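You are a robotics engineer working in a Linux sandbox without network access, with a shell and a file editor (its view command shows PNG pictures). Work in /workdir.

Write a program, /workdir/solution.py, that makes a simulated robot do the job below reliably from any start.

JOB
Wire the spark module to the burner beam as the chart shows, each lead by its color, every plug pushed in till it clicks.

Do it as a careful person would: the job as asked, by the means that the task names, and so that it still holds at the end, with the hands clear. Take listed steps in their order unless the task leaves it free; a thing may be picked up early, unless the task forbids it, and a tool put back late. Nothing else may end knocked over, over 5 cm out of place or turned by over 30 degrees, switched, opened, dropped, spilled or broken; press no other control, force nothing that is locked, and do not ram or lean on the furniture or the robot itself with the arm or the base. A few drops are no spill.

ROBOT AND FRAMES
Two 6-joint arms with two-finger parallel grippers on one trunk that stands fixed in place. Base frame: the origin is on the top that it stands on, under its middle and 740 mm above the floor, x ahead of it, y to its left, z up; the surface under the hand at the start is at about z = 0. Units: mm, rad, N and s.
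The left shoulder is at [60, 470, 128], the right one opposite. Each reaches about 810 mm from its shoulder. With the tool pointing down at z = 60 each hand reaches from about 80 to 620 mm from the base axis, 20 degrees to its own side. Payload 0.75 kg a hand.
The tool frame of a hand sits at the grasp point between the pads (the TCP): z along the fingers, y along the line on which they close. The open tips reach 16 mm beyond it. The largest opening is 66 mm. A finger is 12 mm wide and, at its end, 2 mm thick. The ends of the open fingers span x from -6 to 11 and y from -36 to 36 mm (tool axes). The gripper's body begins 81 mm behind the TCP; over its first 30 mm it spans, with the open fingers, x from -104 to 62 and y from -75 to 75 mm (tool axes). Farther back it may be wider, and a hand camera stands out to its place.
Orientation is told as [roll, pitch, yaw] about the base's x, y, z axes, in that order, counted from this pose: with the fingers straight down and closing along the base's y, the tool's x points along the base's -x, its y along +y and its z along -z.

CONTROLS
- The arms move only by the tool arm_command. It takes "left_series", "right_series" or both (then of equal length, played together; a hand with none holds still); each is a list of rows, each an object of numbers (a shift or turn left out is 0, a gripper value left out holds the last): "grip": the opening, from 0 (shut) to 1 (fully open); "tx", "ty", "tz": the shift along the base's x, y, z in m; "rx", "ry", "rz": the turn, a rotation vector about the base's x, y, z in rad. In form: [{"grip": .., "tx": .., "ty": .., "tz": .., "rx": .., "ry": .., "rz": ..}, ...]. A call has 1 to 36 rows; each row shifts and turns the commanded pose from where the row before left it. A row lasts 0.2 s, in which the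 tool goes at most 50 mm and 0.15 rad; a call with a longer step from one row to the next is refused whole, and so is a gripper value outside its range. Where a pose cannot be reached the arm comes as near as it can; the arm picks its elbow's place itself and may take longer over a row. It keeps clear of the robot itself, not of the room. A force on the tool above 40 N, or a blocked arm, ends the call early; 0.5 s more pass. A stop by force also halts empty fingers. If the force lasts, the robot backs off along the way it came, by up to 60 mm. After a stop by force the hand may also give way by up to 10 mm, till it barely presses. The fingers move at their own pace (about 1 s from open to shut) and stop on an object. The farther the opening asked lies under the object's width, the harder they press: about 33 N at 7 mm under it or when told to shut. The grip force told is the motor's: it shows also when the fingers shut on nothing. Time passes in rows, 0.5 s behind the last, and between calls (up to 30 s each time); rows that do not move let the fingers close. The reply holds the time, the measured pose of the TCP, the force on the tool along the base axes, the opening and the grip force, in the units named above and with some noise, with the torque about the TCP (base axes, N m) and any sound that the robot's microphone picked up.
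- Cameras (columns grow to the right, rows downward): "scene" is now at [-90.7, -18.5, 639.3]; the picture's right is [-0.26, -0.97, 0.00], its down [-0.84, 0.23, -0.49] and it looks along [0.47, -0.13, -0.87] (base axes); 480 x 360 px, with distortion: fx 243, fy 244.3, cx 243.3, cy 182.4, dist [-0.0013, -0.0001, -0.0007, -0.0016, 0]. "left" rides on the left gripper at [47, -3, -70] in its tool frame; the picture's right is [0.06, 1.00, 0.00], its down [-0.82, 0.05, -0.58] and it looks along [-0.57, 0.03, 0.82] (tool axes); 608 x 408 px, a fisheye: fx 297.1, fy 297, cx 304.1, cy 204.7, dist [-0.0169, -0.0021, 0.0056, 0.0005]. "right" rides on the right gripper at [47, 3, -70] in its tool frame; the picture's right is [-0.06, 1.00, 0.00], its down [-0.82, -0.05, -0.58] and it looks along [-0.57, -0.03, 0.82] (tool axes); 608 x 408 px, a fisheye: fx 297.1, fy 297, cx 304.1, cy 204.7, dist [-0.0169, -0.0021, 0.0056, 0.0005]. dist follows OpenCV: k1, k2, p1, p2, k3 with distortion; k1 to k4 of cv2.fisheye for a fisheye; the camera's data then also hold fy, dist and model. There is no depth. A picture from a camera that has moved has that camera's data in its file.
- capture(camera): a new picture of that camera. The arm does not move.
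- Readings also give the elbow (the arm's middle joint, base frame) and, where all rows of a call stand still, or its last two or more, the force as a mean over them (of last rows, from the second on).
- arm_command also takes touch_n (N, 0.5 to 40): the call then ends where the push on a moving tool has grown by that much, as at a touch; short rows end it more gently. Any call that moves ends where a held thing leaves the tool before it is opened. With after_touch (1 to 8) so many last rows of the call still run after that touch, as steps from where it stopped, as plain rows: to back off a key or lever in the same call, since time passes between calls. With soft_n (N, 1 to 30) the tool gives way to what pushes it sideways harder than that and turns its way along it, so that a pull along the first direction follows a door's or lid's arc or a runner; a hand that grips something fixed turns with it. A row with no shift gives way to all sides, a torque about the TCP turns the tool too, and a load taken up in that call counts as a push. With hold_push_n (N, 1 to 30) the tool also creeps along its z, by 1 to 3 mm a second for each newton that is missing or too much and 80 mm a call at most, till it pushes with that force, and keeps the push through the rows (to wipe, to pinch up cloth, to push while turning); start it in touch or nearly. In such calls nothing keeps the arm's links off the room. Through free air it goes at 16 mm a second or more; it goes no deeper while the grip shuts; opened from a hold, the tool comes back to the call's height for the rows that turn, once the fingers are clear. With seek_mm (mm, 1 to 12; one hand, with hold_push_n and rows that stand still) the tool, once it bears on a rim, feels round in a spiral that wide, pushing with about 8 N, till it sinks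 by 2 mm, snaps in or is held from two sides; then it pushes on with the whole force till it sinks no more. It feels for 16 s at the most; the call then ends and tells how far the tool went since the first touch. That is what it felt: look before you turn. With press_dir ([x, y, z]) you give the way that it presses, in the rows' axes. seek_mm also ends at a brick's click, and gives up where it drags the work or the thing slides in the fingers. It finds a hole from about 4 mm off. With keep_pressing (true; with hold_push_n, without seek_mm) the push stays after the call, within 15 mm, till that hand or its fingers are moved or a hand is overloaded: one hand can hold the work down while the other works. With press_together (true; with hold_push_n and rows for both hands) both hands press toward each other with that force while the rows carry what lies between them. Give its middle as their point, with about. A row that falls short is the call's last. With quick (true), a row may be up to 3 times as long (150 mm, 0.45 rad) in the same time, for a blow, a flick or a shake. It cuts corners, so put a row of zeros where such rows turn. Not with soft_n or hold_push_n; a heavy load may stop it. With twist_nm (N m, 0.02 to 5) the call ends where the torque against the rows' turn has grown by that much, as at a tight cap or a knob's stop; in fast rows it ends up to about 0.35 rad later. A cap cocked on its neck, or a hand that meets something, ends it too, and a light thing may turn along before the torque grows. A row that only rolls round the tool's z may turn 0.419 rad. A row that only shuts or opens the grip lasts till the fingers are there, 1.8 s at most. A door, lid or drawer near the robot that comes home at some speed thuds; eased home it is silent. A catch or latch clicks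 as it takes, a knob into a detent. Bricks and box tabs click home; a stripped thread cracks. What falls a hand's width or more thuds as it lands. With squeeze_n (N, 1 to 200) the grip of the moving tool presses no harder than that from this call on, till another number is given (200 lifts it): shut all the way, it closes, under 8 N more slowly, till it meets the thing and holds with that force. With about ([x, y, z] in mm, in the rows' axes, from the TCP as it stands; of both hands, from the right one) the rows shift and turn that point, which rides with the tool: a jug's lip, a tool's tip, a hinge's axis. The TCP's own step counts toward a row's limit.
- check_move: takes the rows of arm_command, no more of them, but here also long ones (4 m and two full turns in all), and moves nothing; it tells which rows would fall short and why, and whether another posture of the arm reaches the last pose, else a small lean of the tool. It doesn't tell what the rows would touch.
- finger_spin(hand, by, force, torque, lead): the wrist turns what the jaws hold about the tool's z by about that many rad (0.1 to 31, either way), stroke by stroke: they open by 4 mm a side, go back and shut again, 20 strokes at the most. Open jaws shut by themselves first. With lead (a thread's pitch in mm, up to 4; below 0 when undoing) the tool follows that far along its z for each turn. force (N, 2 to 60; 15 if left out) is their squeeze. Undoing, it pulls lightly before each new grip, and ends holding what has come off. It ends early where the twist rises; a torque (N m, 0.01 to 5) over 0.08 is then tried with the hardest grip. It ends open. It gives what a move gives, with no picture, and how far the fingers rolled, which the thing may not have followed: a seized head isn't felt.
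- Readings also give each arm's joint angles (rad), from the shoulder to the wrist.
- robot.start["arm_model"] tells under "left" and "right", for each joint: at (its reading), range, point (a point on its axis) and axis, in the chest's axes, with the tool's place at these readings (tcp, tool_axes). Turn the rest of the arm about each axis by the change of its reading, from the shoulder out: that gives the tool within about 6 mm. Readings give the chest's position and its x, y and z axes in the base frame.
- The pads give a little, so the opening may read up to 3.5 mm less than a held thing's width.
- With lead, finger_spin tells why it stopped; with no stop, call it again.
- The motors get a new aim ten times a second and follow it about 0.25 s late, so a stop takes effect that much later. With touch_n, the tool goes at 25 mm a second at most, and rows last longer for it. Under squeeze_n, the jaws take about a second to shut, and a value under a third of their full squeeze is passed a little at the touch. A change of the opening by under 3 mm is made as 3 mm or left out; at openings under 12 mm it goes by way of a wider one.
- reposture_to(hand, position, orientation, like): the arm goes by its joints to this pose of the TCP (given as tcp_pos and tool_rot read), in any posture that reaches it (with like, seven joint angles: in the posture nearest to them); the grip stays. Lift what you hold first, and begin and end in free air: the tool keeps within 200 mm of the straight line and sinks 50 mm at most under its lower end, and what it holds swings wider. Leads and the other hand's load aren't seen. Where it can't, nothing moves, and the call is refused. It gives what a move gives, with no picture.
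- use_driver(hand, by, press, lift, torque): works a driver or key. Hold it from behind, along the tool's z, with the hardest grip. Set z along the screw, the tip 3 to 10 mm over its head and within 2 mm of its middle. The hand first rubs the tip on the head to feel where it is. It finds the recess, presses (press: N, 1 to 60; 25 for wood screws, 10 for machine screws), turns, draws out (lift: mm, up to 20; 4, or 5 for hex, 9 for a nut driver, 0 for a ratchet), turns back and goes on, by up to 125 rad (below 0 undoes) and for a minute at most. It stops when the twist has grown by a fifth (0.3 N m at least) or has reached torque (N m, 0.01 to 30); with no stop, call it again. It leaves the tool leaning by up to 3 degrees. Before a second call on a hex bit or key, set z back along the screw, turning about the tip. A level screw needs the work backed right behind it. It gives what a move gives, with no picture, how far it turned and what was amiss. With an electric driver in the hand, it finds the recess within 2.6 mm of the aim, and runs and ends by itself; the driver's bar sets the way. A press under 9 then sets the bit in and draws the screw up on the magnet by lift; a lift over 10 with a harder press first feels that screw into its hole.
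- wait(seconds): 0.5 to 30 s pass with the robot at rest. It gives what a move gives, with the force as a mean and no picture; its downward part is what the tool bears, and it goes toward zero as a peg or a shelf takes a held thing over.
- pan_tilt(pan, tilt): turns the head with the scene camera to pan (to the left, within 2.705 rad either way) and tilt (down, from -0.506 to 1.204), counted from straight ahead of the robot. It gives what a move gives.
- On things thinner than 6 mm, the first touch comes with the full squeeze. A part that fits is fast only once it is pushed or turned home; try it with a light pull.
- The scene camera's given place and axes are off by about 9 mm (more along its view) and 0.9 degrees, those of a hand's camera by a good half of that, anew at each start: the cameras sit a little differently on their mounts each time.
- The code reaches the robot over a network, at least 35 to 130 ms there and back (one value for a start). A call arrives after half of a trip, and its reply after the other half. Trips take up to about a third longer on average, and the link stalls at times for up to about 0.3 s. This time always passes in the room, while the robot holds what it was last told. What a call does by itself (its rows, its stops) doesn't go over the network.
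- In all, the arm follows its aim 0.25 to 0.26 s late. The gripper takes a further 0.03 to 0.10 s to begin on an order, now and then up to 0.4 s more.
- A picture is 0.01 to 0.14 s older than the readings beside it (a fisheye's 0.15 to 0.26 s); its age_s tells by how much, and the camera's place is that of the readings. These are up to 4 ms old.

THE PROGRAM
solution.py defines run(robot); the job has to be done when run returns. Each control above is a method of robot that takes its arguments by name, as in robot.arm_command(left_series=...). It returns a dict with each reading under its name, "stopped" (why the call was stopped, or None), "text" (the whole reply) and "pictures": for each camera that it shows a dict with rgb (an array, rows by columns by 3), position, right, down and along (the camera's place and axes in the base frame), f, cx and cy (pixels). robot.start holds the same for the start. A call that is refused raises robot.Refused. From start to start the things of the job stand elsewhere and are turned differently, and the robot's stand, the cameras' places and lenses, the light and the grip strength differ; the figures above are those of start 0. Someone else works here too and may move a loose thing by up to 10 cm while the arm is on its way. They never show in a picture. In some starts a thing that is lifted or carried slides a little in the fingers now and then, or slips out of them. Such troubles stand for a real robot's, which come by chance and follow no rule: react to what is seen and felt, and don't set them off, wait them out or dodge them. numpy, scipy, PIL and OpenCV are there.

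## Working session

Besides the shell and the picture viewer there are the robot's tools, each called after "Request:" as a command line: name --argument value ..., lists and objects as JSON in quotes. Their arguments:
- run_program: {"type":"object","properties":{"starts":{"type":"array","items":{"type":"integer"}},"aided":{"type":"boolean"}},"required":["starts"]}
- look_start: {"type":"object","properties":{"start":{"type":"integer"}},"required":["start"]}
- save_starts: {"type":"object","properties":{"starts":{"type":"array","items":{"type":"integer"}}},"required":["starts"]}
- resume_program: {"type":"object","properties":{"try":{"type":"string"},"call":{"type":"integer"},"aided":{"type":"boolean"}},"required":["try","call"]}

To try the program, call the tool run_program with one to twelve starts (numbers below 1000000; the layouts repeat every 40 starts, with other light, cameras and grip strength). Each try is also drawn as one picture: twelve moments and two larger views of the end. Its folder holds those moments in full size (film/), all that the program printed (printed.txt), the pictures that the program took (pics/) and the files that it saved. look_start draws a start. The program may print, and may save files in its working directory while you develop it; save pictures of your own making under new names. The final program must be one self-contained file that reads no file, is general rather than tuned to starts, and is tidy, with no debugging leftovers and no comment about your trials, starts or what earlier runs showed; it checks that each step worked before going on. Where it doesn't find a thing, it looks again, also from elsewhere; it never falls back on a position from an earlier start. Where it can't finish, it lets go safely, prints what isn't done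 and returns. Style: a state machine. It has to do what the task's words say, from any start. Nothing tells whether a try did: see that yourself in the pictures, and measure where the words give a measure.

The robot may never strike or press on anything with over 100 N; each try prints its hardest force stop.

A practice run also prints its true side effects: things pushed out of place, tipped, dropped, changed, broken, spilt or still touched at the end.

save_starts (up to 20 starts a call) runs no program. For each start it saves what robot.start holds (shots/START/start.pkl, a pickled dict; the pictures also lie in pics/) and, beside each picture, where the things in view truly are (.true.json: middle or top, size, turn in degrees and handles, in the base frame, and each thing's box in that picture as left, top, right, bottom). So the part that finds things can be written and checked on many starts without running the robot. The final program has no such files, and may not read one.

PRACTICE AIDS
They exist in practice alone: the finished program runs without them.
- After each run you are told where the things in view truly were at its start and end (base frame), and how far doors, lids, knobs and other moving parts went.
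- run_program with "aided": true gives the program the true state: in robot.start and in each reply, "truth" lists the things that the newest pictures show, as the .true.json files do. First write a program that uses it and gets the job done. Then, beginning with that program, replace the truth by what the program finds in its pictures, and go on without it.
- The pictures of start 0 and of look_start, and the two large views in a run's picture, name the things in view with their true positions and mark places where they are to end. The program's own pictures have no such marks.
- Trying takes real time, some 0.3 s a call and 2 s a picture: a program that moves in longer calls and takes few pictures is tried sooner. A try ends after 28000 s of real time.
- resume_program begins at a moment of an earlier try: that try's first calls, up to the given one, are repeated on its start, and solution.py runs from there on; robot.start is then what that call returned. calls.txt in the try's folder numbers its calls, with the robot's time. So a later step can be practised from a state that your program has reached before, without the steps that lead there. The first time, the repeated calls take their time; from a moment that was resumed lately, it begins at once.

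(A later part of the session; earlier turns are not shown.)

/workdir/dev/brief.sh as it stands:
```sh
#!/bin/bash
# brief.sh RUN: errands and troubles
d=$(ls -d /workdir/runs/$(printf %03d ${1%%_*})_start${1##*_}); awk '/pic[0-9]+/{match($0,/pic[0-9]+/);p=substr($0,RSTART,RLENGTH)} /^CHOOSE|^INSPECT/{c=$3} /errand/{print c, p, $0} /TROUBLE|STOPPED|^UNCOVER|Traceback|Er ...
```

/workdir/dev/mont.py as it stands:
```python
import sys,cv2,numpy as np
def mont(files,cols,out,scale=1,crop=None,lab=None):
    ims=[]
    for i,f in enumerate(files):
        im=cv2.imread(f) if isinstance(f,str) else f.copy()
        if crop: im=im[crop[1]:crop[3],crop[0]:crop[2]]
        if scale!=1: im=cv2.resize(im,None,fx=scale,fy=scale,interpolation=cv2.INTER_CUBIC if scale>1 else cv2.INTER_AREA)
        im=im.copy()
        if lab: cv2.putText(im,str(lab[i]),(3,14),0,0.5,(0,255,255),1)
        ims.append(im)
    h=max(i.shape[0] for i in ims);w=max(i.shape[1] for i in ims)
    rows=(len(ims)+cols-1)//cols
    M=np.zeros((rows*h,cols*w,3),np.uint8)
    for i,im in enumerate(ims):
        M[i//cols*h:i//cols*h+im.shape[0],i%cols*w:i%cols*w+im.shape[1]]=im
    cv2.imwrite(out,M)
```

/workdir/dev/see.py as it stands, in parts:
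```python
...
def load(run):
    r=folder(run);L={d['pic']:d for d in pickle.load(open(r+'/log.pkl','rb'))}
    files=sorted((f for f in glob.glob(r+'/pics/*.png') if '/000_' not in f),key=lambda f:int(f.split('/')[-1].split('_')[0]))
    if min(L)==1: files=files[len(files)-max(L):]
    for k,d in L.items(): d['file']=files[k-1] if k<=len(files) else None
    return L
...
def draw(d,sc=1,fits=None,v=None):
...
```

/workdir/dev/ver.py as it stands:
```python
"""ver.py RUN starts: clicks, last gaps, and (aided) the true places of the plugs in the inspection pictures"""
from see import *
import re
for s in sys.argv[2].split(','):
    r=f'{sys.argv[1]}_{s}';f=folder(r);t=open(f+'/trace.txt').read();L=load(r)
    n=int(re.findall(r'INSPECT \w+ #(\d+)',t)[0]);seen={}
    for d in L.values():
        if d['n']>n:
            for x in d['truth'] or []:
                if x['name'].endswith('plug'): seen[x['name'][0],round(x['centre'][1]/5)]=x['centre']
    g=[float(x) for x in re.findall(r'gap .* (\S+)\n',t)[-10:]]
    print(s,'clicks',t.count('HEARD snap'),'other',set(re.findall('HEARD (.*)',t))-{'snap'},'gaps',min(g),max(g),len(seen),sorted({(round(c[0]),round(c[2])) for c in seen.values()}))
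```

```bash
cd /workdir/dev; python3 ver.py 22 40,81,122,163,204,245,286,327,368,409,450,491; for s in 122 204 327 450 491; do echo == $s; ./brief.sh 22_$s | grep -v HEARD | grep -B1 -A1 -E "TROUBLE|UNCOVER" | cut -c1-130; done; grep -B8 STOPPED ../runs/022_start327/trace.txt | cut -c1-130
```

```text
40 clicks 10 other set() gaps -0.8 -0.2 10 [(427, 32), (459, 32)]
81 clicks 10 other set() gaps -0.8 0.0 10 [(426, 32), (427, 32), (459, 32)]
122 clicks 10 other set() gaps -0.7 -0.1 10 [(477, 32), (509, 32)]
163 clicks 10 other set() gaps -1.0 -0.1 10 [(477, 32), (509, 32)]
204 clicks 10 other {'thud'} gaps -1.0 -0.3 10 [(477, 32), (509, 32)]
245 clicks 10 other set() gaps -0.8 -0.0 10 [(477, 32), (509, 32)]
286 clicks 10 other set() gaps -0.9 0.1 10 [(477, 32), (509, 32)]
327 clicks 10 other set() gaps -0.9 -0.1 10 [(427, 32), (459, 32)]
368 clicks 10 other set() gaps -0.8 -0.2 10 [(477, 32), (509, 32)]
409 clicks 10 other set() gaps -1.0 -0.1 10 [(477, 32), (509, 32)]
450 clicks 10 other set() gaps -0.7 -0.0 10 [(477, 32), (509, 32)]
491 clicks 10 other set() gaps -0.9 -0.1 10 [(477, 32), (509, 32)]
== 122
#316 pic106 errand left 0.5 False [-146.2 -59.4 9.6] y-52.9 -> ('module', 'A') [-12.8 68. 32. ] y0.0 roll 0.00
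 pic113 UNCOVER yellow #334 sim 723 real 1885
 pic115 TROUBLE the fingers have not closed on the yellow cable alone
#348 pic116 errand left 0.5 False [-143.5 -57.2 8.4] y-61.2 -> ('module', 'A') [-12.8 68. 32. ] y0.0 roll 0.00
== 204
#257 pic90 errand haul white right 0.2 0 29 [-298.7 -192.1 2. ] y47.0 -> [-230. -49.7 6.5] y22.9
 pic92 TROUBLE the fingers have not closed on the white cable alone
#276 pic96 errand haul white right 0.2 0 21 [-229.2 -235. 2. ] y30.2 -> [-250. -69.7 6.5] y22.9
--
#326 pic108 errand right 0.5 False [-276.4 -73.8 4.6] y101.8 -> ('module', 'C') [-12.8 0. 32. ] y0.0 roll 0.00
 pic109 UNCOVER white #330 sim 739 real 2031
 pic112 TROUBLE the fingers have not closed on the white cable alone
#344 pic113 errand right 0.5 False [-279.4 -75.1 5.4] y108.4 -> ('module', 'C') [-12.8 0. 32. ] y0.0 roll 0.00
 pic114 UNCOVER white #348 sim 778 real 2100
 pic117 TROUBLE the fingers have not closed on the white cable alone
#362 pic118 errand right 0.5 False [-279.5 -75.2 5.3] y108.1 -> ('module', 'C') [-12.8 0. 32. ] y0.0 roll 0.00
== 327
 pic86 STOPPED stopped in row 1 (right hand): the force on the tool passed its limit at 40 N (the readings are f
 pic86 TROUBLE the right arm was stopped: stopped in row 1 (right hand): the force on the tool passed its limit at 
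#259 pic88 errand right 0.5 False [ -49. -218.7 2.2] y2.2 r-0.0 -> ('beam', '2') [ 19.2 165. 32. ] y0.0 roll 0.25
 pic89 UNCOVER yellow #265 sim 577 real 1642
 pic90 TROUBLE the right arm cannot reach there
#271 pic92 errand right 0.5 False [ -49.1 -218.8 2.1] y2.1 r-0.0 -> ('beam', '2') [ 19.2 165. 32. ] y0.0 roll 0.25
== 450
#280 pic92 errand right 0.5 False [-86.5 60.6 5.7] y46.8 -> ('beam', 'GND') [ 19.2 -120. 32. ] y0.0 roll 0.00
 pic93 UNCOVER green #287 sim 626 real 1620
#302 pic98 errand right 0.4 False [-103. 14.3 4.7] y47.0 r-0.0 -> ('beam', 'GND') [ 19.2 -120. 32. ] y0.0 roll 0.00
--
 pic117 STOPPED stopped in row 1 (right hand): the held thing left the tool; the commanded pose is now the measur
 pic117 TROUBLE the right arm was stopped: stopped in row 1 (right hand): the held thing left the tool; the commande
 pic118 UNCOVER green #364 sim 748 real 1897
#379 pic122 errand right 0.5 False [-54.4 -58.6 6.6] y8.6 -> ('module', 'GND') [-12.8 -68. 32. ] y0.0 roll 0.00
 pic123 UNCOVER green #383 sim 776 real 1944
#398 pic127 errand right 0.5 False [ -53.6 -103.5 6.4] y-8.7 r-0.0 -> ('module', 'GND') [-12.8 -68. 32. ] y0.0 roll 0.00
 pic128 UNCOVER green #402 sim 805 real 1994
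#417 pic132 errand right 0.5 False [ -58.1 -102.5 6.8] y-6.9 -> ('module', 'GND') [-12.8 -68. 32. ] y0.0 roll 0.00
== 491
#170 pic58 errand right 0.3 False [-218.5 -47.6 2.7] y46.1 -> ('module', 'D') [-12.8 -34. 32. ] y0.0 roll 0.00
 pic59 UNCOVER blue #174 sim 387 real 1081
#190 pic63 errand right 0.5 False [-242.7 -84.6 9.5] y104.2 r-0.0 -> ('module', 'D') [-12.8 -34. 32. ] y0.0 roll 0.00
 pic64 UNCOVER blue #194 sim 428 real 1180
#209 pic68 errand right 0.5 False [-252.4 -123.2 6.3] y111.5 -> ('module', 'D') [-12.8 -34. 32. ] y0.0 roll 0.00
 pic69 UNCOVER blue #213 sim 466 real 1247
#229 pic73 errand right 0.5 False [-241.1 -173.8 5.3] y111.0 -> ('module', 'D') [-12.8 -34. 32. ] y0.0 roll 0.00
   errand haul yellow right 0.2 0 19 [-171.7 -220.3    2. ] y3.9 r0.0 -> [-250.   -80.     6.5] y0.0 r0.0
SHIFT yellow #251 sim 524 real 1582
   #252 r mv [-172.2 -220.3   61.2] err [ 0.6 -0.2  0.7] rot [-0.3 -0.2  0.4] F [0.8 0.1 5. ] w 25.8  st 0.00
   #253 pic86 r marks 1 jump [-0.   0.1  0.2] cpu 0.4
     cable yellow [-171.7 -219.7    2. ] y4.5 r0.0 d [0.  0.6 0. ]
   #254 r mv [-172.2 -219.7   20.2] err [-0.2 -1.4  0.1] rot [-0.3 -0.2 -0.2] F [0.  0.4 6.1] w 25.8  st 0.26
   #255 r mv [-172.2 -219.7   18.2] err [-1.   0.   0.1] rot [ 0.4  0.2 -0.3] F [-0.3  2.1  5.4] w 25.8  st 0.29
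   #256 r mv [-172.2 -219.7   16.7] err [-1.   0.   0.5] rot [ 0.2  0.3 -0.2] F [-3.7 -1.2 13. ] w 26.2  st 0.29
     STOPPED stopped in row 1 (right hand): the force on the tool passed its limit at 40 N (the readings are from after the stop);
```

```bash
cd /workdir/runs; grep -B9 -A3 "thud" 022_start204/trace.txt | cut -c1-140; for s in 122 204; do grep -B5 "TROUBLE the fingers" 022_start$s/trace.txt | cut -c1-130; done; grep -B9 -A8 STOPPED 022_start450/trace.txt | grep -v refit | cut -c1-140; cd ../dev; python3 - <<'E'
from see import *
ims=[];lab=[]
for r,ks in (('22_491',(59,64,69)),('22_450',(118,123,128)),('22_204',(99,109,112))):
    L=load(r)
    for k in ks: ims.append(draw(L[k],0.85));lab.append(f'{r} {k} {L[k]["state"]}')
mont(ims,3,'/workdir/v/a.png',lab=lab,crop=[0,0,516,260])
E
```

```text
     cable white [-229.9 -233.8    2. ] y27.4 r0.0 d [0.  1.3 0. ]
   #287 r mv [-230.3 -234.1   20.2] err [ 0.5 -0.6 -0.7] rot [-0.1  0.4  0.2] F [ 1.8 -1.4  5.2] w 26.1  st 0.25
   #288 r mv [-230.3 -234.1   18.2] err [-0.6 -0.1  0.1] rot [-0.3  0.   0.1] F [ 1.6 -0.5  6.2] w 26.1  st 0.27
   #289 r mv [-230.3 -234.1   16.7] err [ 0.1 -0.2 -0.1] rot [-0.  -0.1 -0.2] F [-0.1  1.   5.5] w 26.1  st 0.30
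   #290 r mv [-230.3 -234.1   15.2] err [ 0.  -0.2  1. ] rot [-0.  -0.1 -0.2] F [-2.2 -0.9 14.7] w 26.1  st 0.30
   #291 r mv [-230.3 -234.3   16.2] err [0.1 0.  0.1] rot [0.2 0.1 0. ] F [-2.6 -0.7  1.7] w 26.1  st 0.30
   #292 grip 0 -> 2.4 sq 26.2
   #293 pic98 r marks 0 jump [0. 0. 0.] cpu 0.1
   #294 r mv [-229.7 -235.2  348.2] err [ 0.5  1.  -0.4] rot [-0.  -0.1 -0. ] F [-5.7 -3.9 -9.2] w 2.4  st 0.00
     HEARD thud
   #296 r mv [-429.6 -145.6   18.5] err [ 1.2 -1.2 -0.9] rot [-0.1 -0.3 -0. ] F [0.6 1.2 5.2] w 2.4  st 0.00
   #297 grip 24.0 -> 24.3 sq 0.1
   #298 r mv [-428.5 -146.6   80. ] err [-1.1 -0.6  2.2] rot [0.1 0.5 0.2] F [-0.2  1.8 -7.6] w 24.3  st 0.00
   #342 r mv [-166.9  -13.9   27.9] err [ 1.8  1.  -0. ] rot [-0.2  0.1 -0.1] F [-0.6  1.3  4.6] w 26.2  st 0.00
   #343 r mv [-166.9  -13.9   25.9] err [0.6 0.4 0.4] rot [-0.2  0.2 -0. ] F [ 5.5  7.8 -2.7] w 26.2  st 0.00
   #344 r mv [-166.9  -13.9   24.4] err [-0.3 -1.2 -3.9] rot [-0.2  0.1 -0.1] F [ 8.4 13.8 -2.1] w 26.2  st 0.00
   #345 r mv [-166.9  -13.9   22.9] err [-0.7 -0.8 -0.4] rot [-0.3  0.1  0.1] F [-0.4 -1.2 -5.4] w 26.2  st 0.00
   #346 grip 0 -> 0.0 sq 23.1
  TROUBLE the fingers have not closed on the yellow cable alone
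   #270 r mv [-299.6 -192.    16.7] err [ 0.6 -0.6 -0.7] rot [-0.   0.1  0.4] F [-1.1  0.8  8. ] w 25.8  st 0.32
   #271 r mv [-299.6 -192.    15.2] err [ 0.5 -0.4  0.8] rot [-0.   0.1  0.1] F [ 0.  -3.9 16.2] w 26.4  st 0.32
   #272 r mv [-299.1 -192.4   16. ] err [-0.6  0.5 -0. ] rot [-0.1 -0.2 -0. ] F [ 0.2 -2.3 -2.8] w 25.8  st 0.32
   #273 grip 0 -> 2.7 sq 26.3
   #274 pic92 r marks 0 jump [0. 0. 0.] cpu 0.1
  TROUBLE the fingers have not closed on the white cable alone
--
   #338 r mv [-268.3 -112.1   21.2] err [ 0.7 -0.5 -0.7] rot [-0.1 -0.1  0.2] F [-0.6  0.4  5.4] w 26.1  st 0.00
   #339 r mv [-268.3 -112.1   19.7] err [ 0.8 -0.5  0.2] rot [-0.1 -0.2 -0.1] F [1.6 1.1 6.9] w 25.8  st 0.00
   #340 r mv [-268.3 -112.1   18.2] err [ 0.9 -0.5  1.4] rot [ 0.1 -0.2 -0.3] F [ 0.4 -0.6  8.6] w 25.8  st 0.00
   #341 grip 0 -> 2.7 sq 25.9
   #342 pic112 r marks 0 jump [0. 0. 0.] cpu 0.1
  TROUBLE the fingers have not closed on the white cable alone
--
   #356 r mv [-244.9 -178.4   18.2] err [ 0.4  0.2 -1. ] rot [-0.2  0.3  0.2] F [-6.2 -5.7 -0.4] w 26.1  st 0.00
   #357 r mv [-244.9 -178.4   16.7] err [0.3 0.4 0.7] rot [ 0.1  0.1 -0.1] F [ 6.2  6.9 -2.8] w 26.1  st 0.00
   #358 r mv [-244.9 -178.4   15.2] err [-0.3  0.2  1.1] rot [ 0.1 -0.3  0.2] F [ 1.7 -0.5 11.8] w 25.5  st 0.00
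   #359 grip 0 -> 3.3 sq 26.3
   #360 pic117 r marks 0 jump [0. 0. 0.] cpu 0.1
  TROUBLE the fingers have not closed on the white cable alone
     pin [-4.  -0.5  1.3] held [ 6.8  0.3 17.1] vs first [2.1 0.3 3.5] [-4.2 -2.2 -7. ]
PUSH green #353 sim 733 real 1868
   #354 r mv [-26.9 -67.9  50.3] err [ 2.2 -0.9 -0.4] rot [0.2 0.1 0.1] F [-13.8  -7.   -1.4] w 10.8 11.0 st 0.00
   #355 r mv [-22.8 -67.9  50.3] err [ 1.1 -0.3 -0.3] rot [0.3 0.1 0.1] F [-16.8  -9.2   0.5] w 10.5 11.0 st 0.00
   #356 r mv [-19.7 -67.9  50.3] err [-1.2  1.2 -1.2] rot [ 0.1  0.4 -0. ] F [-21.3  -8.6   2. ] w 10.1 11.0 st 0.00
   #357 r mv [-19.  -67.9  50.3] err [-1.7  1.6 -0.8] rot [0.2 0.5 0.1] F [-23.9 -13.1   1.1] w 9.4 11.0 st 0.00
   #358 r mv [-18.9 -67.9  50.3] err [-1.5  2.  -0.2] rot [0.  0.6 0.1] F [-27.6  -9.6  -0.7] w 9.1 17.0 st 0.00
   #359 pic117 r marks 1 jump [ 0.1 -0.1 -0.1] cpu 0.6
     pin [ 6.4  0.5 -0. ] held [ 8.2  0.2 17.4] vs first [3.4 0.2 3.8] [-2.8 -5.2 -4. ]
     STOPPED stopped in row 1 (right hand): the held thing left the tool; the commanded pose is now the measured one
  TROUBLE the right arm was stopped: stopped in row 1 (right hand): the held thing left the tool; the commanded pose is now the measured one
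RECOVER green #360 sim 743 real 1884
   #361 grip 24.0 -> 22.0 sq 0.1
   #362 r mv [-12.  -77.5  80. ] err [-0.8 -0.9 -4.4] rot [-0.1  0.3 -0.2] F [-1.1 -1.9 -5.6] w 24.1  st 0.00
CHOOSE green #362 sim 746 real 1888
LOCATE green #362 sim 746 real 1888
   #363 r mv [-160.3  -72.9  180. ] err [ 2.1 -0.8 -2.2] rot [-0.4 -0.3  0.3] F [-1.1 -0.5 -6.3] w 65.8  st 0.00
   #364 pic118 r marks 5 jump [ 0.1 -0.1 -0.2] cpu 1.3
```

View /workdir/v/a.png

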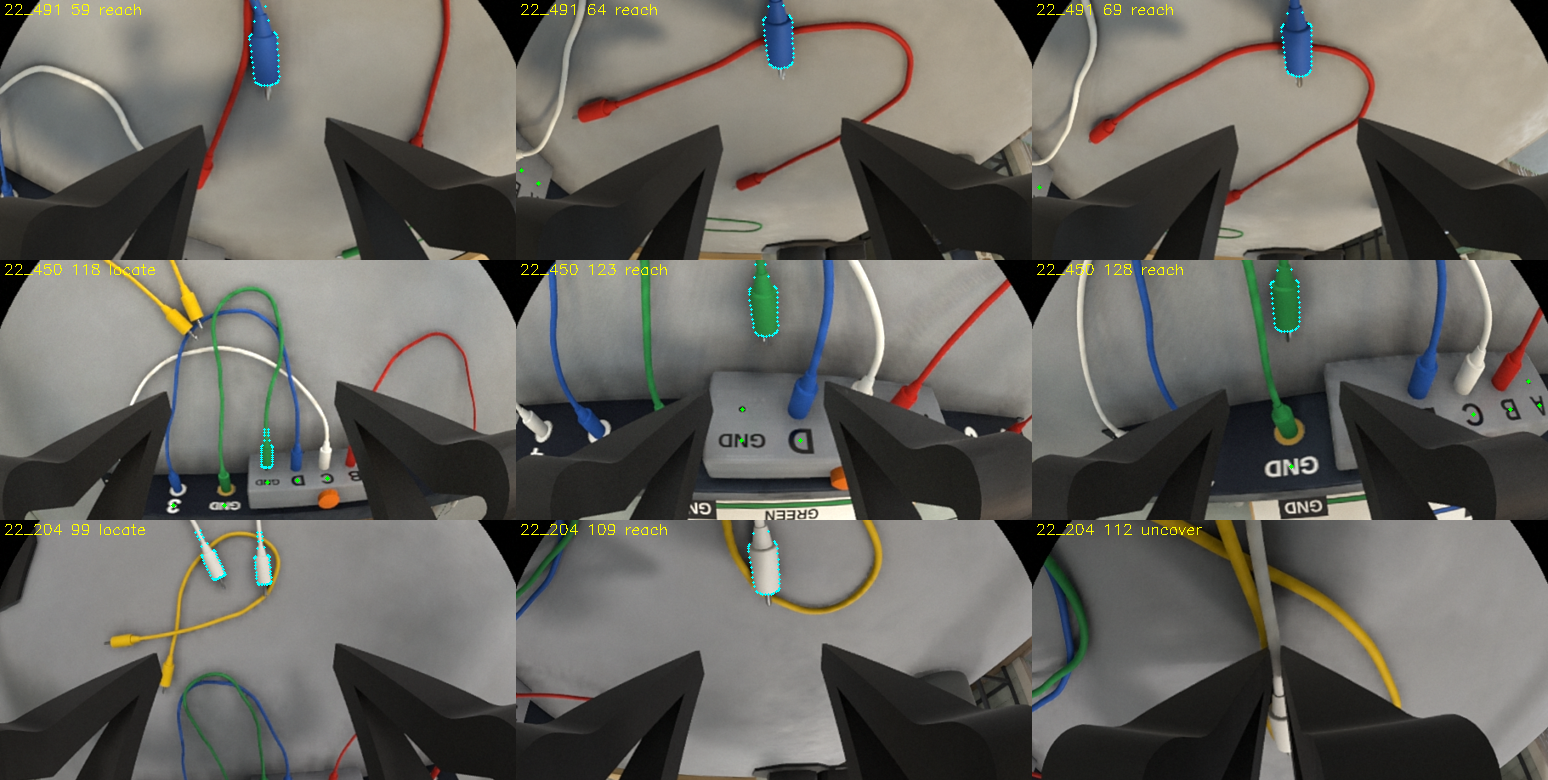

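```bash
cd /workdir && ls . src dev && wc -l src/* && cat dev/build.sh
```

```text
.:
dev
pics
runs
shots
solution.py
src
start0
v

dev:
a1.py
a2.py
a3.py
a4.py
a5.py
a6.py
arm.py
arm2.py
ba.pkl
ba.py
ba2.pkl
ba2.py
ba3.py
base.py
brief.sh
build.sh
c1.py
c2.py
c3.py
cam.py
debug.py
e1.py
e2.py
e3.py
e4.py
e5.py
e6.py
e7.py
e8.py
ed.py
ends.py
fin.py
fing.py
g1.py
glyph.py
h1.py
h2.py
h3.py
ih.py
ih2.py
kin.py
lib.py
loc.pkl
m1.py
m2.py
m3.py
m4.py
m5.py
mont.py
obs.pkl
off.py
ortho.pkl
pu.py
r1.py
replay.py
resume.py
see.py
show.py
solution_016.py
src_016
t1.py
t2.py
t3.py
t4.py
t5.py
t5b.py
t6.py
t7.py
t8.py
t9.py
top.py
ver.py
w1.py
weak.py
x1.py
x2.py

src:
p0_head.py
p1_geometry.py
p2_marks.py
p3_leads.py
p4_arm.py
p5_job.py
   62 src/p0_head.py
  213 src/p1_geometry.py
  289 src/p2_marks.py
  334 src/p3_leads.py
  235 src/p4_arm.py
  724 src/p5_job.py
 1857 total
#!/bin/bash
# build.sh [extra dev files]: the library goes to dev/lib.py, the program to solution.py
cd /workdir; cat src/p?_*.py > dev/lib.py
if [ $# -gt 0 ]; then if [ "$1" = final ]; then cp dev/lib.py solution.py; else cat dev/lib.py "$@" > solution.py; fi; fi
```

```bash
cd /workdir && cat src/p0_head.py src/p1_geometry.py src/p2_marks.py
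```

```text
"""Wires the spark module to the burner beam as the chart shows.

The hand cameras find the sockets by their printed labels, which also tells where each hand truly is.
Each plug is picked up, lined up with its socket by sight and pushed till it clicks; a plug that the
arm on its socket's side cannot reach is first laid in the middle of the table by the other arm.
"""
from collections import Counter, namedtuple
from enum import Enum
from functools import cached_property, lru_cache

import cv2
import numpy as np
from numpy.linalg import inv
from numpy.polynomial.polynomial import polyval
from scipy import ndimage
from scipy.linalg import block_diag
from scipy.optimize import linear_sum_assignment
from scipy.spatial.transform import Rotation

AHEAD, LEFT, UP = np.eye(3)
FINGERS_DOWN = np.diag([-1.0, 1.0, -1.0])
SIDES = {'left': 1, 'right': -1}
FULL_OPENING = 66.0
EASY_STRETCH, FULL_STRETCH = 0.96, 0.985

# The work frame lies on the table under socket C: x into the sockets, y to the left, z up (mm).
SOCKET_HEIGHT = 32.0
MODULE_DEPTH, MODULE_HALF_WIDTH, MODULE_HEIGHT = 32.0, 88.0, 64.0
BEAM_HALF_WIDTH, BEAM_HEIGHT = 300.0, 72.0
RING_RADIUS, HOLE_RADIUS = 11.8, 2.2
BUTTON = np.array([14.0, 0.0, 73.0])
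MODULE_SOCKETS = {'A': 68.0, 'B': 34.0, 'C': 0.0, 'D': -34.0, 'GND': -68.0}
BEAM_SOCKETS = {'1': 245.0, '2': 165.0, 'GND': -120.0, '3': -185.0, '4': -255.0}

# Width and pen strokes of each printed character, for a height of 100.
GLYPHS = {
    'A': (98, '8,104 45,0 52,0 90,104|24,66 74,66'),
    'B': (89, '10,0 10,100|9,7 56,6 74,20 71,36 56,48 9,49|57,47 76,61 81,79 58,95 9,93'),
    'C': (95, '84,21 72,12 51,3 24,15 12,35 12,66 25,85 51,97 72,88 85,77'),
    'D': (89, '10,0 10,100|10,8 42,6 67,17 79,37 78,63 67,83 42,94 10,91'),
    'G': (98, '85,21 72,11 51,3 24,15 12,35 12,66 25,85 55,96 89,80 89,56 60,56'),
    'N': (86, '9,104 9,0 14,0 72,100 77,100 77,-4'),
    '1': (68, '8,21 36,7 35,92|0,94 68,93'),
    '2': (70, '11,22 21,12 43,8 59,23 53,44 21,71 7,90 70,92'),
    '3': (72, '10,21 22,9 48,9 60,24 52,42 31,48 54,54 62,74 48,92 22,91 9,76'),
    '4': (78, '56,104 57,0 52,0 5,70 78,71'),
}

# A plug's frame lies in the middle of its barrel, x toward the pin.
BARREL_RADIUS, BARREL_HALF, BOOT_END, PIN_LENGTH = 6.5, 12.75, -24.0, 13.5
PIN_TIP = np.array([BARREL_HALF + PIN_LENGTH, 0, 0])
CABLE_RADIUS, PIN_RADIUS = 2.0, 2.0
HUES = {'red': 2, 'yellow': 44, 'green': 135, 'blue': 220}
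COLOURS = (*HUES, 'white')
LEAD_REACH = 340.0

# A loose lead lies in a U; its middle is so many steps of 5 mm along the cable.
U_LENGTH, U_WIDTH, MIDDLE_STEP = 195.0, 80.0, 37

# The chart leans back behind the beam; it has a row for each lead, with a dark box at either end.
CHART_MIDDLE, CHART_LEAN = np.array([253.0, 0.0, 127.0]), 0.52
CHART_ROW_PITCH, CHART_BOX = 40.4, (33.7, 16.6)


# ---------------------------------------------------------------- geometry

def unit(v):
    return v / (np.linalg.norm(v, axis=-1, keepdims=True) + 1e-12)


def turn(vector):
    return cv2.Rodrigues(np.asarray(vector, float))[0]


def turn_vector(matrix):
    return Rotation.from_matrix(matrix).as_rotvec()


def wrap(angle):
    return (angle + np.pi) % (2 * np.pi) - np.pi


def heading(yaw, rise=0.0):
    return np.array([np.cos(yaw) * np.cos(rise), np.sin(yaw) * np.cos(rise), np.sin(rise)])


def frame(position=(0, 0, 0), axes=np.eye(3)):
    pose = np.eye(4)
    pose[:3, :3], pose[:3, 3] = axes, position
    return pose


def carry(pose, points):
    return np.asarray(points, float) @ pose[:3, :3].T + pose[:3, 3]


def shifted(pose, shift):
    return frame(pose[:3, 3] + shift, pose[:3, :3])


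def distance(one, other):
    return np.linalg.norm(one[:3, 3] - other[:3, 3])


def difference(start, end):
    """The shift and the rotation vector that lead from one pose to another."""
    return end[:3, 3] - start[:3, 3], turn_vector(end[:3, :3] @ start[:3, :3].T)


def hand_axes(yaw=0.0, pitch=0.0, roll=0.0):
    """Tool axes with the fingers leaning by pitch toward the heading yaw, rolled about that heading."""
    return turn([0, 0, yaw]) @ turn([roll, 0, 0]) @ turn([0, -pitch, 0]) @ FINGERS_DOWN


def estimate(mean, cover, residuals, guess=None, rounds=4):
    """Robust iterated Kalman update; residuals(x) gives errors in standard deviations."""
    state = (mean if guess is None else guess).copy()
    steps = np.sqrt(np.diag(cover)) * 1e-3 + 1e-8
    information = inv(cover)
    for count in range(rounds):
        errors = residuals(state)
        slopes = np.array([(residuals(state + step) - errors) / size
                           for step, size in zip(np.diag(steps), steps)]).T
        weights = np.ones(len(errors))
        for _ in range(4 if count else 1):
            weighted = slopes.T * weights
            spread = inv(information + weighted @ slopes)
            change = spread @ (information @ (mean - state) - weighted @ errors)
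            weights = 1 / (1 + ((errors + slopes @ change) / 2.5) ** 2)
        state += change
    return state, (spread + spread.T) / 2


class Chain:
    """Kinematics of one arm's six moving joints, in the base frame."""

    def __init__(self, start, side):
        model = start['arm_model'][side]
        chest = frame(start['chest position'], np.array(start['chest axes']).T)
        limits = np.array(model['range'])
        self.moving = limits[:, 1] > limits[:, 0]
        self.limits = limits[self.moving]
        self.rest = np.array(model['at'])[self.moving]
        self.points = carry(chest, model['point'])[self.moving]
        self.axes = unit(np.array(model['axis']) @ chest[:3, :3].T)[self.moving]
        axes = Rotation.from_matrix(np.array(model['tool_axes']).T).as_matrix()
        self.tool = chest @ frame(model['tcp'], axes)
        self.length = np.linalg.norm(np.diff(self.points[[1, 2, 4]], axis=0), axis=1).sum()

    def links(self, angles):
        poses = [np.eye(4)]
        for axis, point, angle in zip(self.axes, self.points, angles - self.rest):
            axes = turn(axis * angle)
            poses.append(poses[-1] @ frame(point - axes @ point, axes))
        return np.array(poses[1:])

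    def pose(self, angles):
        return self.links(angles)[-1] @ self.tool

    def stretch(self, pose):
        """The way from the shoulder to the wrist in that pose, in lengths of the arm."""
        return (carry(pose @ inv(self.tool), self.points[4]) - self.points[1]) / self.length

    def within_reach(self, pose):
        """The pose, drawn toward the shoulder if the arm is too short for it."""
        stretch = self.stretch(pose)
        return shifted(pose, -max(np.linalg.norm(stretch) - FULL_STRETCH - 0.005, 0) * self.length * unit(stretch))

    def jacobian(self, angles):
        links = self.links(angles)
        pose = links[-1] @ self.tool
        axes = np.einsum('nij,nj->ni', links[:, :3, :3], self.axes)
        points = np.einsum('nij,nj->ni', links[:, :3, :3], self.points) + links[:, :3, 3]
        return pose, np.vstack([np.cross(axes, pose[:3, 3] - points).T, axes.T])

    def solve(self, goal, angles):
        """Joint angles for a pose, found from the given ones, and the miss that remains."""
        scale = np.array([1, 1, 1, 200, 200, 200])
        for _ in range(25):
            pose, jacobian = self.jacobian(angles)
            error = np.concatenate(difference(pose, goal)) * scale
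            if np.abs(error).max() < 0.005:
                break
            jacobian *= scale[:, None]
            step = np.linalg.solve(jacobian.T @ jacobian + 4 * np.eye(6), jacobian.T @ error)
            angles = np.clip(angles + step / max(1, np.abs(step).max() / 0.4), *self.limits.T)
        return angles, np.abs(error).max()


# ---------------------------------------------------------------- pictures

def sample(image, pixels):
    """Bilinear values of a one-channel image at pixel places of any shape."""
    return ndimage.map_coordinates(image, [pixels[..., 1], pixels[..., 0]], order=1, mode='nearest')


def hits(mask, pixels):
    return sample(mask.view(np.uint8), np.round(pixels)) > 0


def peak_offset(before, middle, after):
    return np.clip(0.5 * (before - after) / np.minimum(before - 2 * middle + after, -1e-9), -1, 1)


def find_edges(field, pixels, normals, reach):
    """Where the field falls most steeply along each normal, and by how much it falls there."""
    along = np.arange(-reach - 1.5, reach + 1.51, 0.5)
    values = sample(field, pixels[:, None] + along[:, None] * normals[:, None])
    falls = values[:, :-4] - values[:, 4:]
    best = 1 + falls[:, 1:-1].argmax(1)
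    rows = np.arange(len(falls))
    offset = along[best + 2] + 0.5 * peak_offset(*(falls[rows, best + k] for k in (-1, 0, 1)))
    return pixels + offset[:, None] * normals, falls[rows, best]


class View:
    """A picture, its lens, and the camera's pose in the frame that is being worked in."""

    def __init__(self, picture):
        self.rgb = np.asarray(picture['rgb'], np.float32)
        self.grey = self.rgb.mean(2)
        self.focal = np.array([picture['f'], picture.get('fy', picture['f'])])
        self.centre = np.array([picture['cx'], picture['cy']])
        self.fisheye = picture.get('model') == 'fisheye'
        self.bend = np.r_[1, picture['dist']] if self.fisheye else None
        axes = np.array([picture[name] for name in ('right', 'down', 'along')]).T
        self.pose = frame(picture['position'], Rotation.from_matrix(axes).as_matrix())
        self.open = np.ones(self.grey.shape, np.float32)
        self.mount, self.opening, self.marks, self.seated = np.eye(4), FULL_OPENING, {}, []

    @property
    def eye(self):
        return self.pose[:3, 3]

    @cached_property
    def colours(self):
        return Colours(self)

    def project(self, points, pose=None):
        pose = self.pose if pose is None else pose
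        local = (np.asarray(points, float) - pose[:3, 3]) @ pose[:3, :3]
        if not self.fisheye:
            return local[..., :2] / np.maximum(local[..., 2:], 1e-6) * self.focal + self.centre
        angle = np.arctan2(np.linalg.norm(local[..., :2], axis=-1), local[..., 2])
        radius = angle * polyval(angle ** 2, self.bend)
        return unit(local[..., :2]) * radius[..., None] * self.focal + self.centre

    def rays(self, pixels):
        flat = (np.asarray(pixels, float) - self.centre) / self.focal
        radius = np.linalg.norm(flat, axis=-1, keepdims=True)
        angle = np.arctan(radius)
        if self.fisheye:
            angle = radius
            for _ in range(4):
                angle = radius / polyval(angle ** 2, self.bend)
        return np.concatenate([unit(flat) * np.sin(angle), np.cos(angle)], -1) @ self.pose[:3, :3].T

    def on_level(self, pixels, height):
        rays = self.rays(pixels)
        return self.eye + rays * (height - self.eye[2]) / np.minimum(rays[..., 2:], -1e-3)

    def grain(self, point):
        """The size of a pixel at that point, in mm."""
        return np.linalg.norm(point - self.eye, axis=-1) / self.focal[0]

    def sees(self, pixels):
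        size = np.array(self.grey.shape[::-1])
        inside = ((pixels > 1) & (pixels < size - 2)).all(-1)
        return inside & (sample(self.open, pixels) > 0.99)

    def upright(self, middle, half_width, half_height, step, lean=0.0):
        """Pixel places of a patch that stands facing the robot, as the robot would see it."""
        across, down = (np.arange(-round(half / step), round(half / step) + 1) * step
                        for half in (half_width, half_height))
        return self.project(middle - across[None, :, None] * LEFT - down[:, None, None] * heading(0, np.pi / 2 - lean))


# ---------------------------------------------------------------- sockets and their labels

Socket = namedtuple('Socket', 'part label place')
Mark = namedtuple('Mark', 'socket place drawing size sign')
Drawing = namedtuple('Drawing', 'text outer inner', defaults=('', 0.0, 0.0))


@lru_cache(None)
def lettering(text):
    """The text as a picture, ink 1 on 0, 100 pixels high."""
    parts = []
    for character in text:
        width, strokes = GLYPHS[character]
        canvas = np.zeros((100, width + 1), np.uint8)
        lines = [np.array([point.split(',') for point in stroke.split()], np.int32)
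                 for stroke in strokes.split('|')]
        cv2.polylines(canvas, lines, False, 1, 18)
        parts += [canvas, np.zeros((100, 13), np.uint8)]
    return np.hstack(parts[:-1]).astype(np.float32)


def render(drawing, half_size, step, blur):
    """A text of height outer, or a ring from radius inner to outer, as a camera would show it."""
    across, down = (np.arange(-3 * round(half / step), 3 * round(half / step) + 1) * step / 3
                    for half in half_size)
    grid = np.stack(np.meshgrid(across, down), -1)
    if drawing.text:
        ink = np.pad(lettering(drawing.text), 1)
        image = sample(ink, grid * 100 / drawing.outer + (np.array(ink.shape[::-1]) - 1) / 2)
    else:
        radius = np.linalg.norm(grid, axis=-1)
        image = ((radius >= drawing.inner) & (radius <= drawing.outer)).astype(np.float32)
    return ndimage.gaussian_filter(image, 3 * np.asarray(blur)[::-1] / step)[::3, ::3]


def correlate(image, known, template):
    """Normalised correlation over the known pixels; nil where too little of the template is known."""
    def slide(big, small):
        return cv2.matchTemplate(big.astype(np.float32), small.astype(np.float32), cv2.TM_CCORR)

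    image, ones = (image - image.mean()) * known, np.ones_like(template)
    count = np.maximum(slide(known, ones), 1)
    image_sum, template_sum = slide(image, ones), slide(known, template)
    image_power = slide(image ** 2, ones) - image_sum ** 2 / count
    template_power = slide(known, template ** 2) - template_sum ** 2 / count
    score = slide(image, template) - image_sum * template_sum / count
    score /= np.sqrt(np.maximum(image_power, 9 * count) * np.maximum(template_power, 1e-3))
    return score * (template_power > 0.5 * template.var() * template.size)


def match(view, mark, reach):
    """The score and the pixel place of a mark, looked for within reach mm of where it should be."""
    grain = view.grain(mark.place)
    slant = np.abs(unit(mark.place - view.eye))
    if slant[0] < 0.4 or not view.sees(view.project(mark.place + reach * STAR)).any():
        return 0.0, None
    step = 0.7 * grain
    blur = 0.8 * grain / np.sqrt(1 - slant[1:] ** 2)
    template = render(mark.drawing, mark.size, step, blur)
    margin = int(reach / step) + 2
    pixels = view.upright(mark.place, *((np.array(template.shape[::-1]) // 2 + margin) * step), step)
    scores = correlate(mark.sign * sample(view.grey, pixels), view.sees(pixels), template)
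    row, column = np.unravel_index(scores.argmax(), scores.shape)
    if not (0 < row < 2 * margin and 0 < column < 2 * margin):
        return 0.0, None
    around = scores[row - 1:row + 2, column - 1:column + 2]
    if around.min() <= 0:
        return 0.0, None
    shift = (column - margin + peak_offset(*around[1])) * LEFT + (row - margin + peak_offset(*around[:, 1])) * UP
    return around[1, 1], view.project(mark.place - step * shift)


def socket_marks(socket):
    place = np.array(socket.place)
    on_module = socket.part == 'module'
    height = (15.7 if on_module else 22.4) * (0.555 if len(socket.label) > 1 else 1)
    width = lettering(socket.label).shape[1] * height / 100
    text = Drawing(socket.label, height), (width / 2 + 2.5, height / 2 + 2.5)
    hole = Drawing(outer=HOLE_RADIUS), (4.5, 4.5), -1
    if on_module:
        return [Mark(socket, place + [0, 0.15, 21.0], *text, -1), Mark(socket, place, *hole)]
    return [Mark(socket, place + [0, 0.3, 27.5 if len(socket.label) > 1 else 28.2], *text, 1),
            Mark(socket, place + [0, 0, 0.5], Drawing(outer=RING_RADIUS, inner=HOLE_RADIUS), (14.5, 14.5), 1),
            Mark(socket, place + [0, 0, 0.5], *hole)]


STAR = np.array([0 * UP, LEFT, -LEFT, UP, -UP])
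SOCKETS = ([Socket('module', label, (0.0, y, SOCKET_HEIGHT)) for label, y in MODULE_SOCKETS.items()]
           + [Socket('beam', label, (MODULE_DEPTH, y, SOCKET_HEIGHT)) for label, y in BEAM_SOCKETS.items()])
MARKS = [mark for socket in SOCKETS for mark in socket_marks(socket)]
HOLES = {socket: socket_marks(socket)[-1] for socket in SOCKETS}


def find_button(view):
    """Where the scene camera sees the module's orange button, or None."""
    red, green, blue = np.moveaxis(view.rgb, 2, 0)
    orange = (red > 1.55 * green) & (red < 3.2 * green) & (green > 1.5 * blue) & (red > 110)
    count, _, stats, middles = cv2.connectedComponentsWithStats(orange.astype(np.uint8))
    best = (0.0, None)
    for area, middle in zip(stats[1:, cv2.CC_STAT_AREA], middles[1:]):
        place = view.on_level(middle, BUTTON[2])
        area = area * view.grain(place) ** 2
        if 120 < area < 900 and area > best[0] and 250 < place[0] < 750 and abs(place[1]) < 350:
            best = (area, place)
    return best[1]


# ---------------------------------------------------------------- where hand and camera truly are

def finger_edges(width):
    """Points on the fingers' outline and the outline's direction there, in the tool frame."""
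    corners = np.array([[14.5, 12.2, -15], [7.3, 1.6, 16.3], [7.3, 0, 16.3], [-2.7, 0, 16.4], [-10.6, 0, -30]])
    shares = np.linspace(0.1, 0.93, 10), [0.5], np.linspace(0.15, 0.85, 8), np.linspace(0.05, 0.8, 10)
    points, directions = [], []
    for sign in (-1, 1):
        own = (corners + LEFT * width / 2) * [1, sign, 1]
        for start, end, parts in zip(own, own[1:], shares):
            points += [start + part * (end - start) for part in parts]
            directions += [-sign * unit(end - start)] * len(parts)
    return np.array(points), np.array(directions)


def outward(view, points, directions, pose=None):
    """Pixel places of outline points, and the normals to the left of the outline's direction."""
    pixels = view.project(points, pose)
    along = unit(view.project(points + 0.1 * directions, pose) - pixels)
    return pixels, along[:, ::-1] * [1, -1]


def fit_mount(side, views, widths):
    """The camera's pose on the hand, from the fingers' edges, and the share of edges that fit."""
    sign = SIDES[side]
    axes = np.array([[0.06 * sign, -0.8167, -0.574], [0.9982, 0.049 * sign, 0.0343 * sign], [0, -0.575, 0.818]])
    nominal = frame([47, -3 * sign, -70], Rotation.from_matrix(axes).as_matrix())

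    def mount(state):
        return frame(nominal[:3, 3] + state[:3], turn(state[3:]) @ nominal[:3, :3])

    outlines = [finger_edges(width) for width in widths]
    darkness = [-cv2.GaussianBlur(view.grey, (0, 0), 0.7) for view in views]
    shifts = np.mgrid[-18:18.1:1.5, -10:10.1:1, -21:21.1:3].reshape(3, -1).T
    votes = 0
    for view, outline, dark in zip(views, outlines, darkness):
        normals = outward(view, *outline, nominal)[1]
        pixels = view.project(outline[0] - shifts[:, None], nominal)
        votes += np.clip(sample(dark, pixels - 2.5 * normals) - sample(dark, pixels + 2.5 * normals), -10, 40).sum(1)
    state = np.r_[shifts[votes.argmax()], 0, 0, 0]
    points = np.vstack([outline[0] for outline in outlines])
    for reach in (4, 3, 2, 2):
        found = []
        for view, outline, dark in zip(views, outlines, darkness):
            pixels, normals = outward(view, *outline, mount(state))
            found.append((*find_edges(dark, pixels, normals, reach), normals))
        edges, falls, normals = map(np.concatenate, zip(*found))
        weights = np.clip((falls - 10) / 25, 0, 1) / 0.4

        def errors(state):
            return ((views[0].project(points, mount(state)) - edges) * normals).sum(1) * weights

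        state = estimate(np.zeros(6), np.diag([5, 4, 6, 0.01, 0.01, 0.01]) ** 2, errors, state)[0]
    return mount(state), np.mean((np.abs(errors(state)) < 2.5) & (weights > 1))


def cover_up(view, outline):
    """Mark what lies within a closed outline of points as hidden in the view."""
    outline = np.asarray(outline, float)
    dense = np.concatenate(np.linspace(outline, np.roll(outline, -1, 0), 8, axis=1))
    cv2.fillPoly(view.open, [np.round(view.project(dense)).astype(np.int32)], 0)


def hide_fingers(view, gap):
    tool = view.pose @ inv(view.mount)
    shape = np.array([[-25, -1, -78], [-11, -0.8, -30], [-3.5, -0.8, 17], [8.3, -0.8, 17], [8.3, 2, 17],
                      [15.8, 12, -15], [18, 24, -36], [24, 40, -42], [26, 110, -50], [-25, 110, -78]])
    rows, columns = np.indices(view.open.shape)
    view.open[np.hypot(columns - view.centre[0], rows - view.centre[1]) > 0.495 * view.open.shape[1]] = 0
    for sign in (-1, 1):
        cover_up(view, carry(tool, (shape + LEFT * gap / 2) * [1, sign, 1]))


def in_finger(points, opening, margin):
    """Which points, given in the tool frame, lie within margin of a finger."""
    x, out, up = points[..., 0], np.abs(points[..., 1]) - opening / 2, 16.3 - points[..., 2]
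    return ((up > -margin) & (x > -2.7 - 0.17 * up - margin) & (x < 7.3 + 0.23 * up + margin)
            & (out > -0.3 * margin) & (out < 1.6 + 0.34 * up + margin))


class Locator:
    """Turns an arm's joint readings into the tool's true pose in the work frame.

    Its state holds the joints' offsets, the work frame's place and turn, a lasting
    error of the tool's pose, and a local one that fades as the arm moves on.
    """

    LOCAL = np.array([1.0, 1.0, 1.2, 0.004, 0.004, 0.004])

    def __init__(self, chain, work_place):
        self.chain = chain
        self.state = np.r_[np.zeros(6), work_place[:2], np.zeros(14)]
        self.cover = np.diag(np.r_[0.025, 0.012, 0.015, 0.06, 0.03, 0.04, 15, 15, 2, 0.08,
                                   2.5, 2.5, 2.5, 0.01, 0.018, 0.01, self.LOCAL]) ** 2
        self.mount = None

    def parts(self, state=None):
        state = self.state if state is None else state
        error = state[10:16] + state[16:]
        return state[:6], frame(state[6:9], turn(UP * state[9])), frame(error[:3], turn(error[3:]))

    def tool(self, angles, state=None):
        offsets, work, local = self.parts(state)
        return inv(work) @ self.chain.pose(angles + offsets) @ local

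    def solve(self, goal, angles):
        offsets, work, local = self.parts()
        angles, miss = self.chain.solve(self.chain.within_reach(work @ goal @ inv(local)), angles + offsets)
        return angles - offsets, miss

    def travel(self, length):
        keep = np.r_[np.ones(16), np.full(6, np.exp(-(length + 2) / 200))]
        self.state = self.state * keep
        self.cover = self.cover * np.outer(keep, keep) + np.diag((1 - keep ** 2) * np.r_[np.zeros(16), self.LOCAL] ** 2)

    def doubt(self, angles, state, cover, points):
        """How far, in mm, points may lie from where the camera expects them."""
        def seen(state):
            return carry(inv(self.tool(angles, state) @ self.mount), points)

        middle = seen(state)
        return np.sqrt(sum(((seen(state + 1e-2 * column) - middle) ** 2).sum(1)
                           for column in np.linalg.cholesky(cover).T)) * 1e2

    def adjust(self, view, angles, found, guess):
        places = np.array([MARKS[index].place for index in found])
        pixels = np.array(list(found.values()))
        noise = np.hypot(0.3, 0.12 / view.grain(places))[:, None]

        def errors(state):
            return ((view.project(places, self.tool(angles, state) @ self.mount) - pixels) / noise).ravel()

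        state, cover = estimate(self.state, self.cover, errors, guess)
        view.pose = self.tool(angles, state) @ self.mount
        fits = np.abs(errors(state)).reshape(-1, 2).max(1) < 4
        return state, cover, [index for index, fit in zip(found, fits) if fit]

    def grow(self, view, angles, wanted, found):
        """From the marks found so far, find more of the wanted ones, the surest first."""
        state, cover, waiting = self.state, self.cover, [index for index in wanted if index not in found]
        doubts = None
        while waiting:
            if doubts is None:
                if found:
                    state, cover, _ = self.adjust(view, angles, found, state)
                doubts = self.doubt(angles, state, cover, [mark.place for mark in MARKS])
            index = min(waiting, key=lambda index: doubts[index] + 5 * (not MARKS[index].drawing.text))
            waiting.remove(index)
            score, pixel = match(view, MARKS[index], min(2 + 3 * doubts[index], 16))
            if score > 0.75:
                found[index], doubts = pixel, None
        return found

    def register(self, view, angles, filled):
        """Correct the state and the view's pose by the sockets in view; returns those that were used."""
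        expected = view.pose
        wanted = [index for index, mark in enumerate(MARKS)
                  if (mark.drawing.text or mark.socket not in filled) and view.grain(mark.place) < 1.4]
        doubts = self.doubt(angles, self.state, self.cover, [mark.place for mark in MARKS])
        lost = doubts.min() > 8
        seeds = [{}]
        if lost:
            matches = [(*match(view, MARKS[index], 45), index) for index in wanted if MARKS[index].drawing.text]
            seeds = [{index: pixel} for score, pixel, index in sorted(matches, key=lambda hit: -hit[0])[:4]
                     if score > 0.6]
        found = {}
        for seed in seeds:
            view.pose = expected
            found = max(found, self.grow(view, angles, wanted, seed), key=len)
        if found:
            state = self.adjust(view, angles, found, self.state)[0]
            matches = {index: match(view, MARKS[index], 2.5) for index in wanted}
            found = {index: pixel for index, (score, pixel) in matches.items() if score > 0.8}
        if found:
            state, cover, used = self.adjust(view, angles, found, state)
            if len(used) >= max(5 if lost else 1, 0.6 * len(found)):
                self.state, self.cover = state, cover
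                return {index: found[index] for index in used}
        view.pose = expected
        return {}
```

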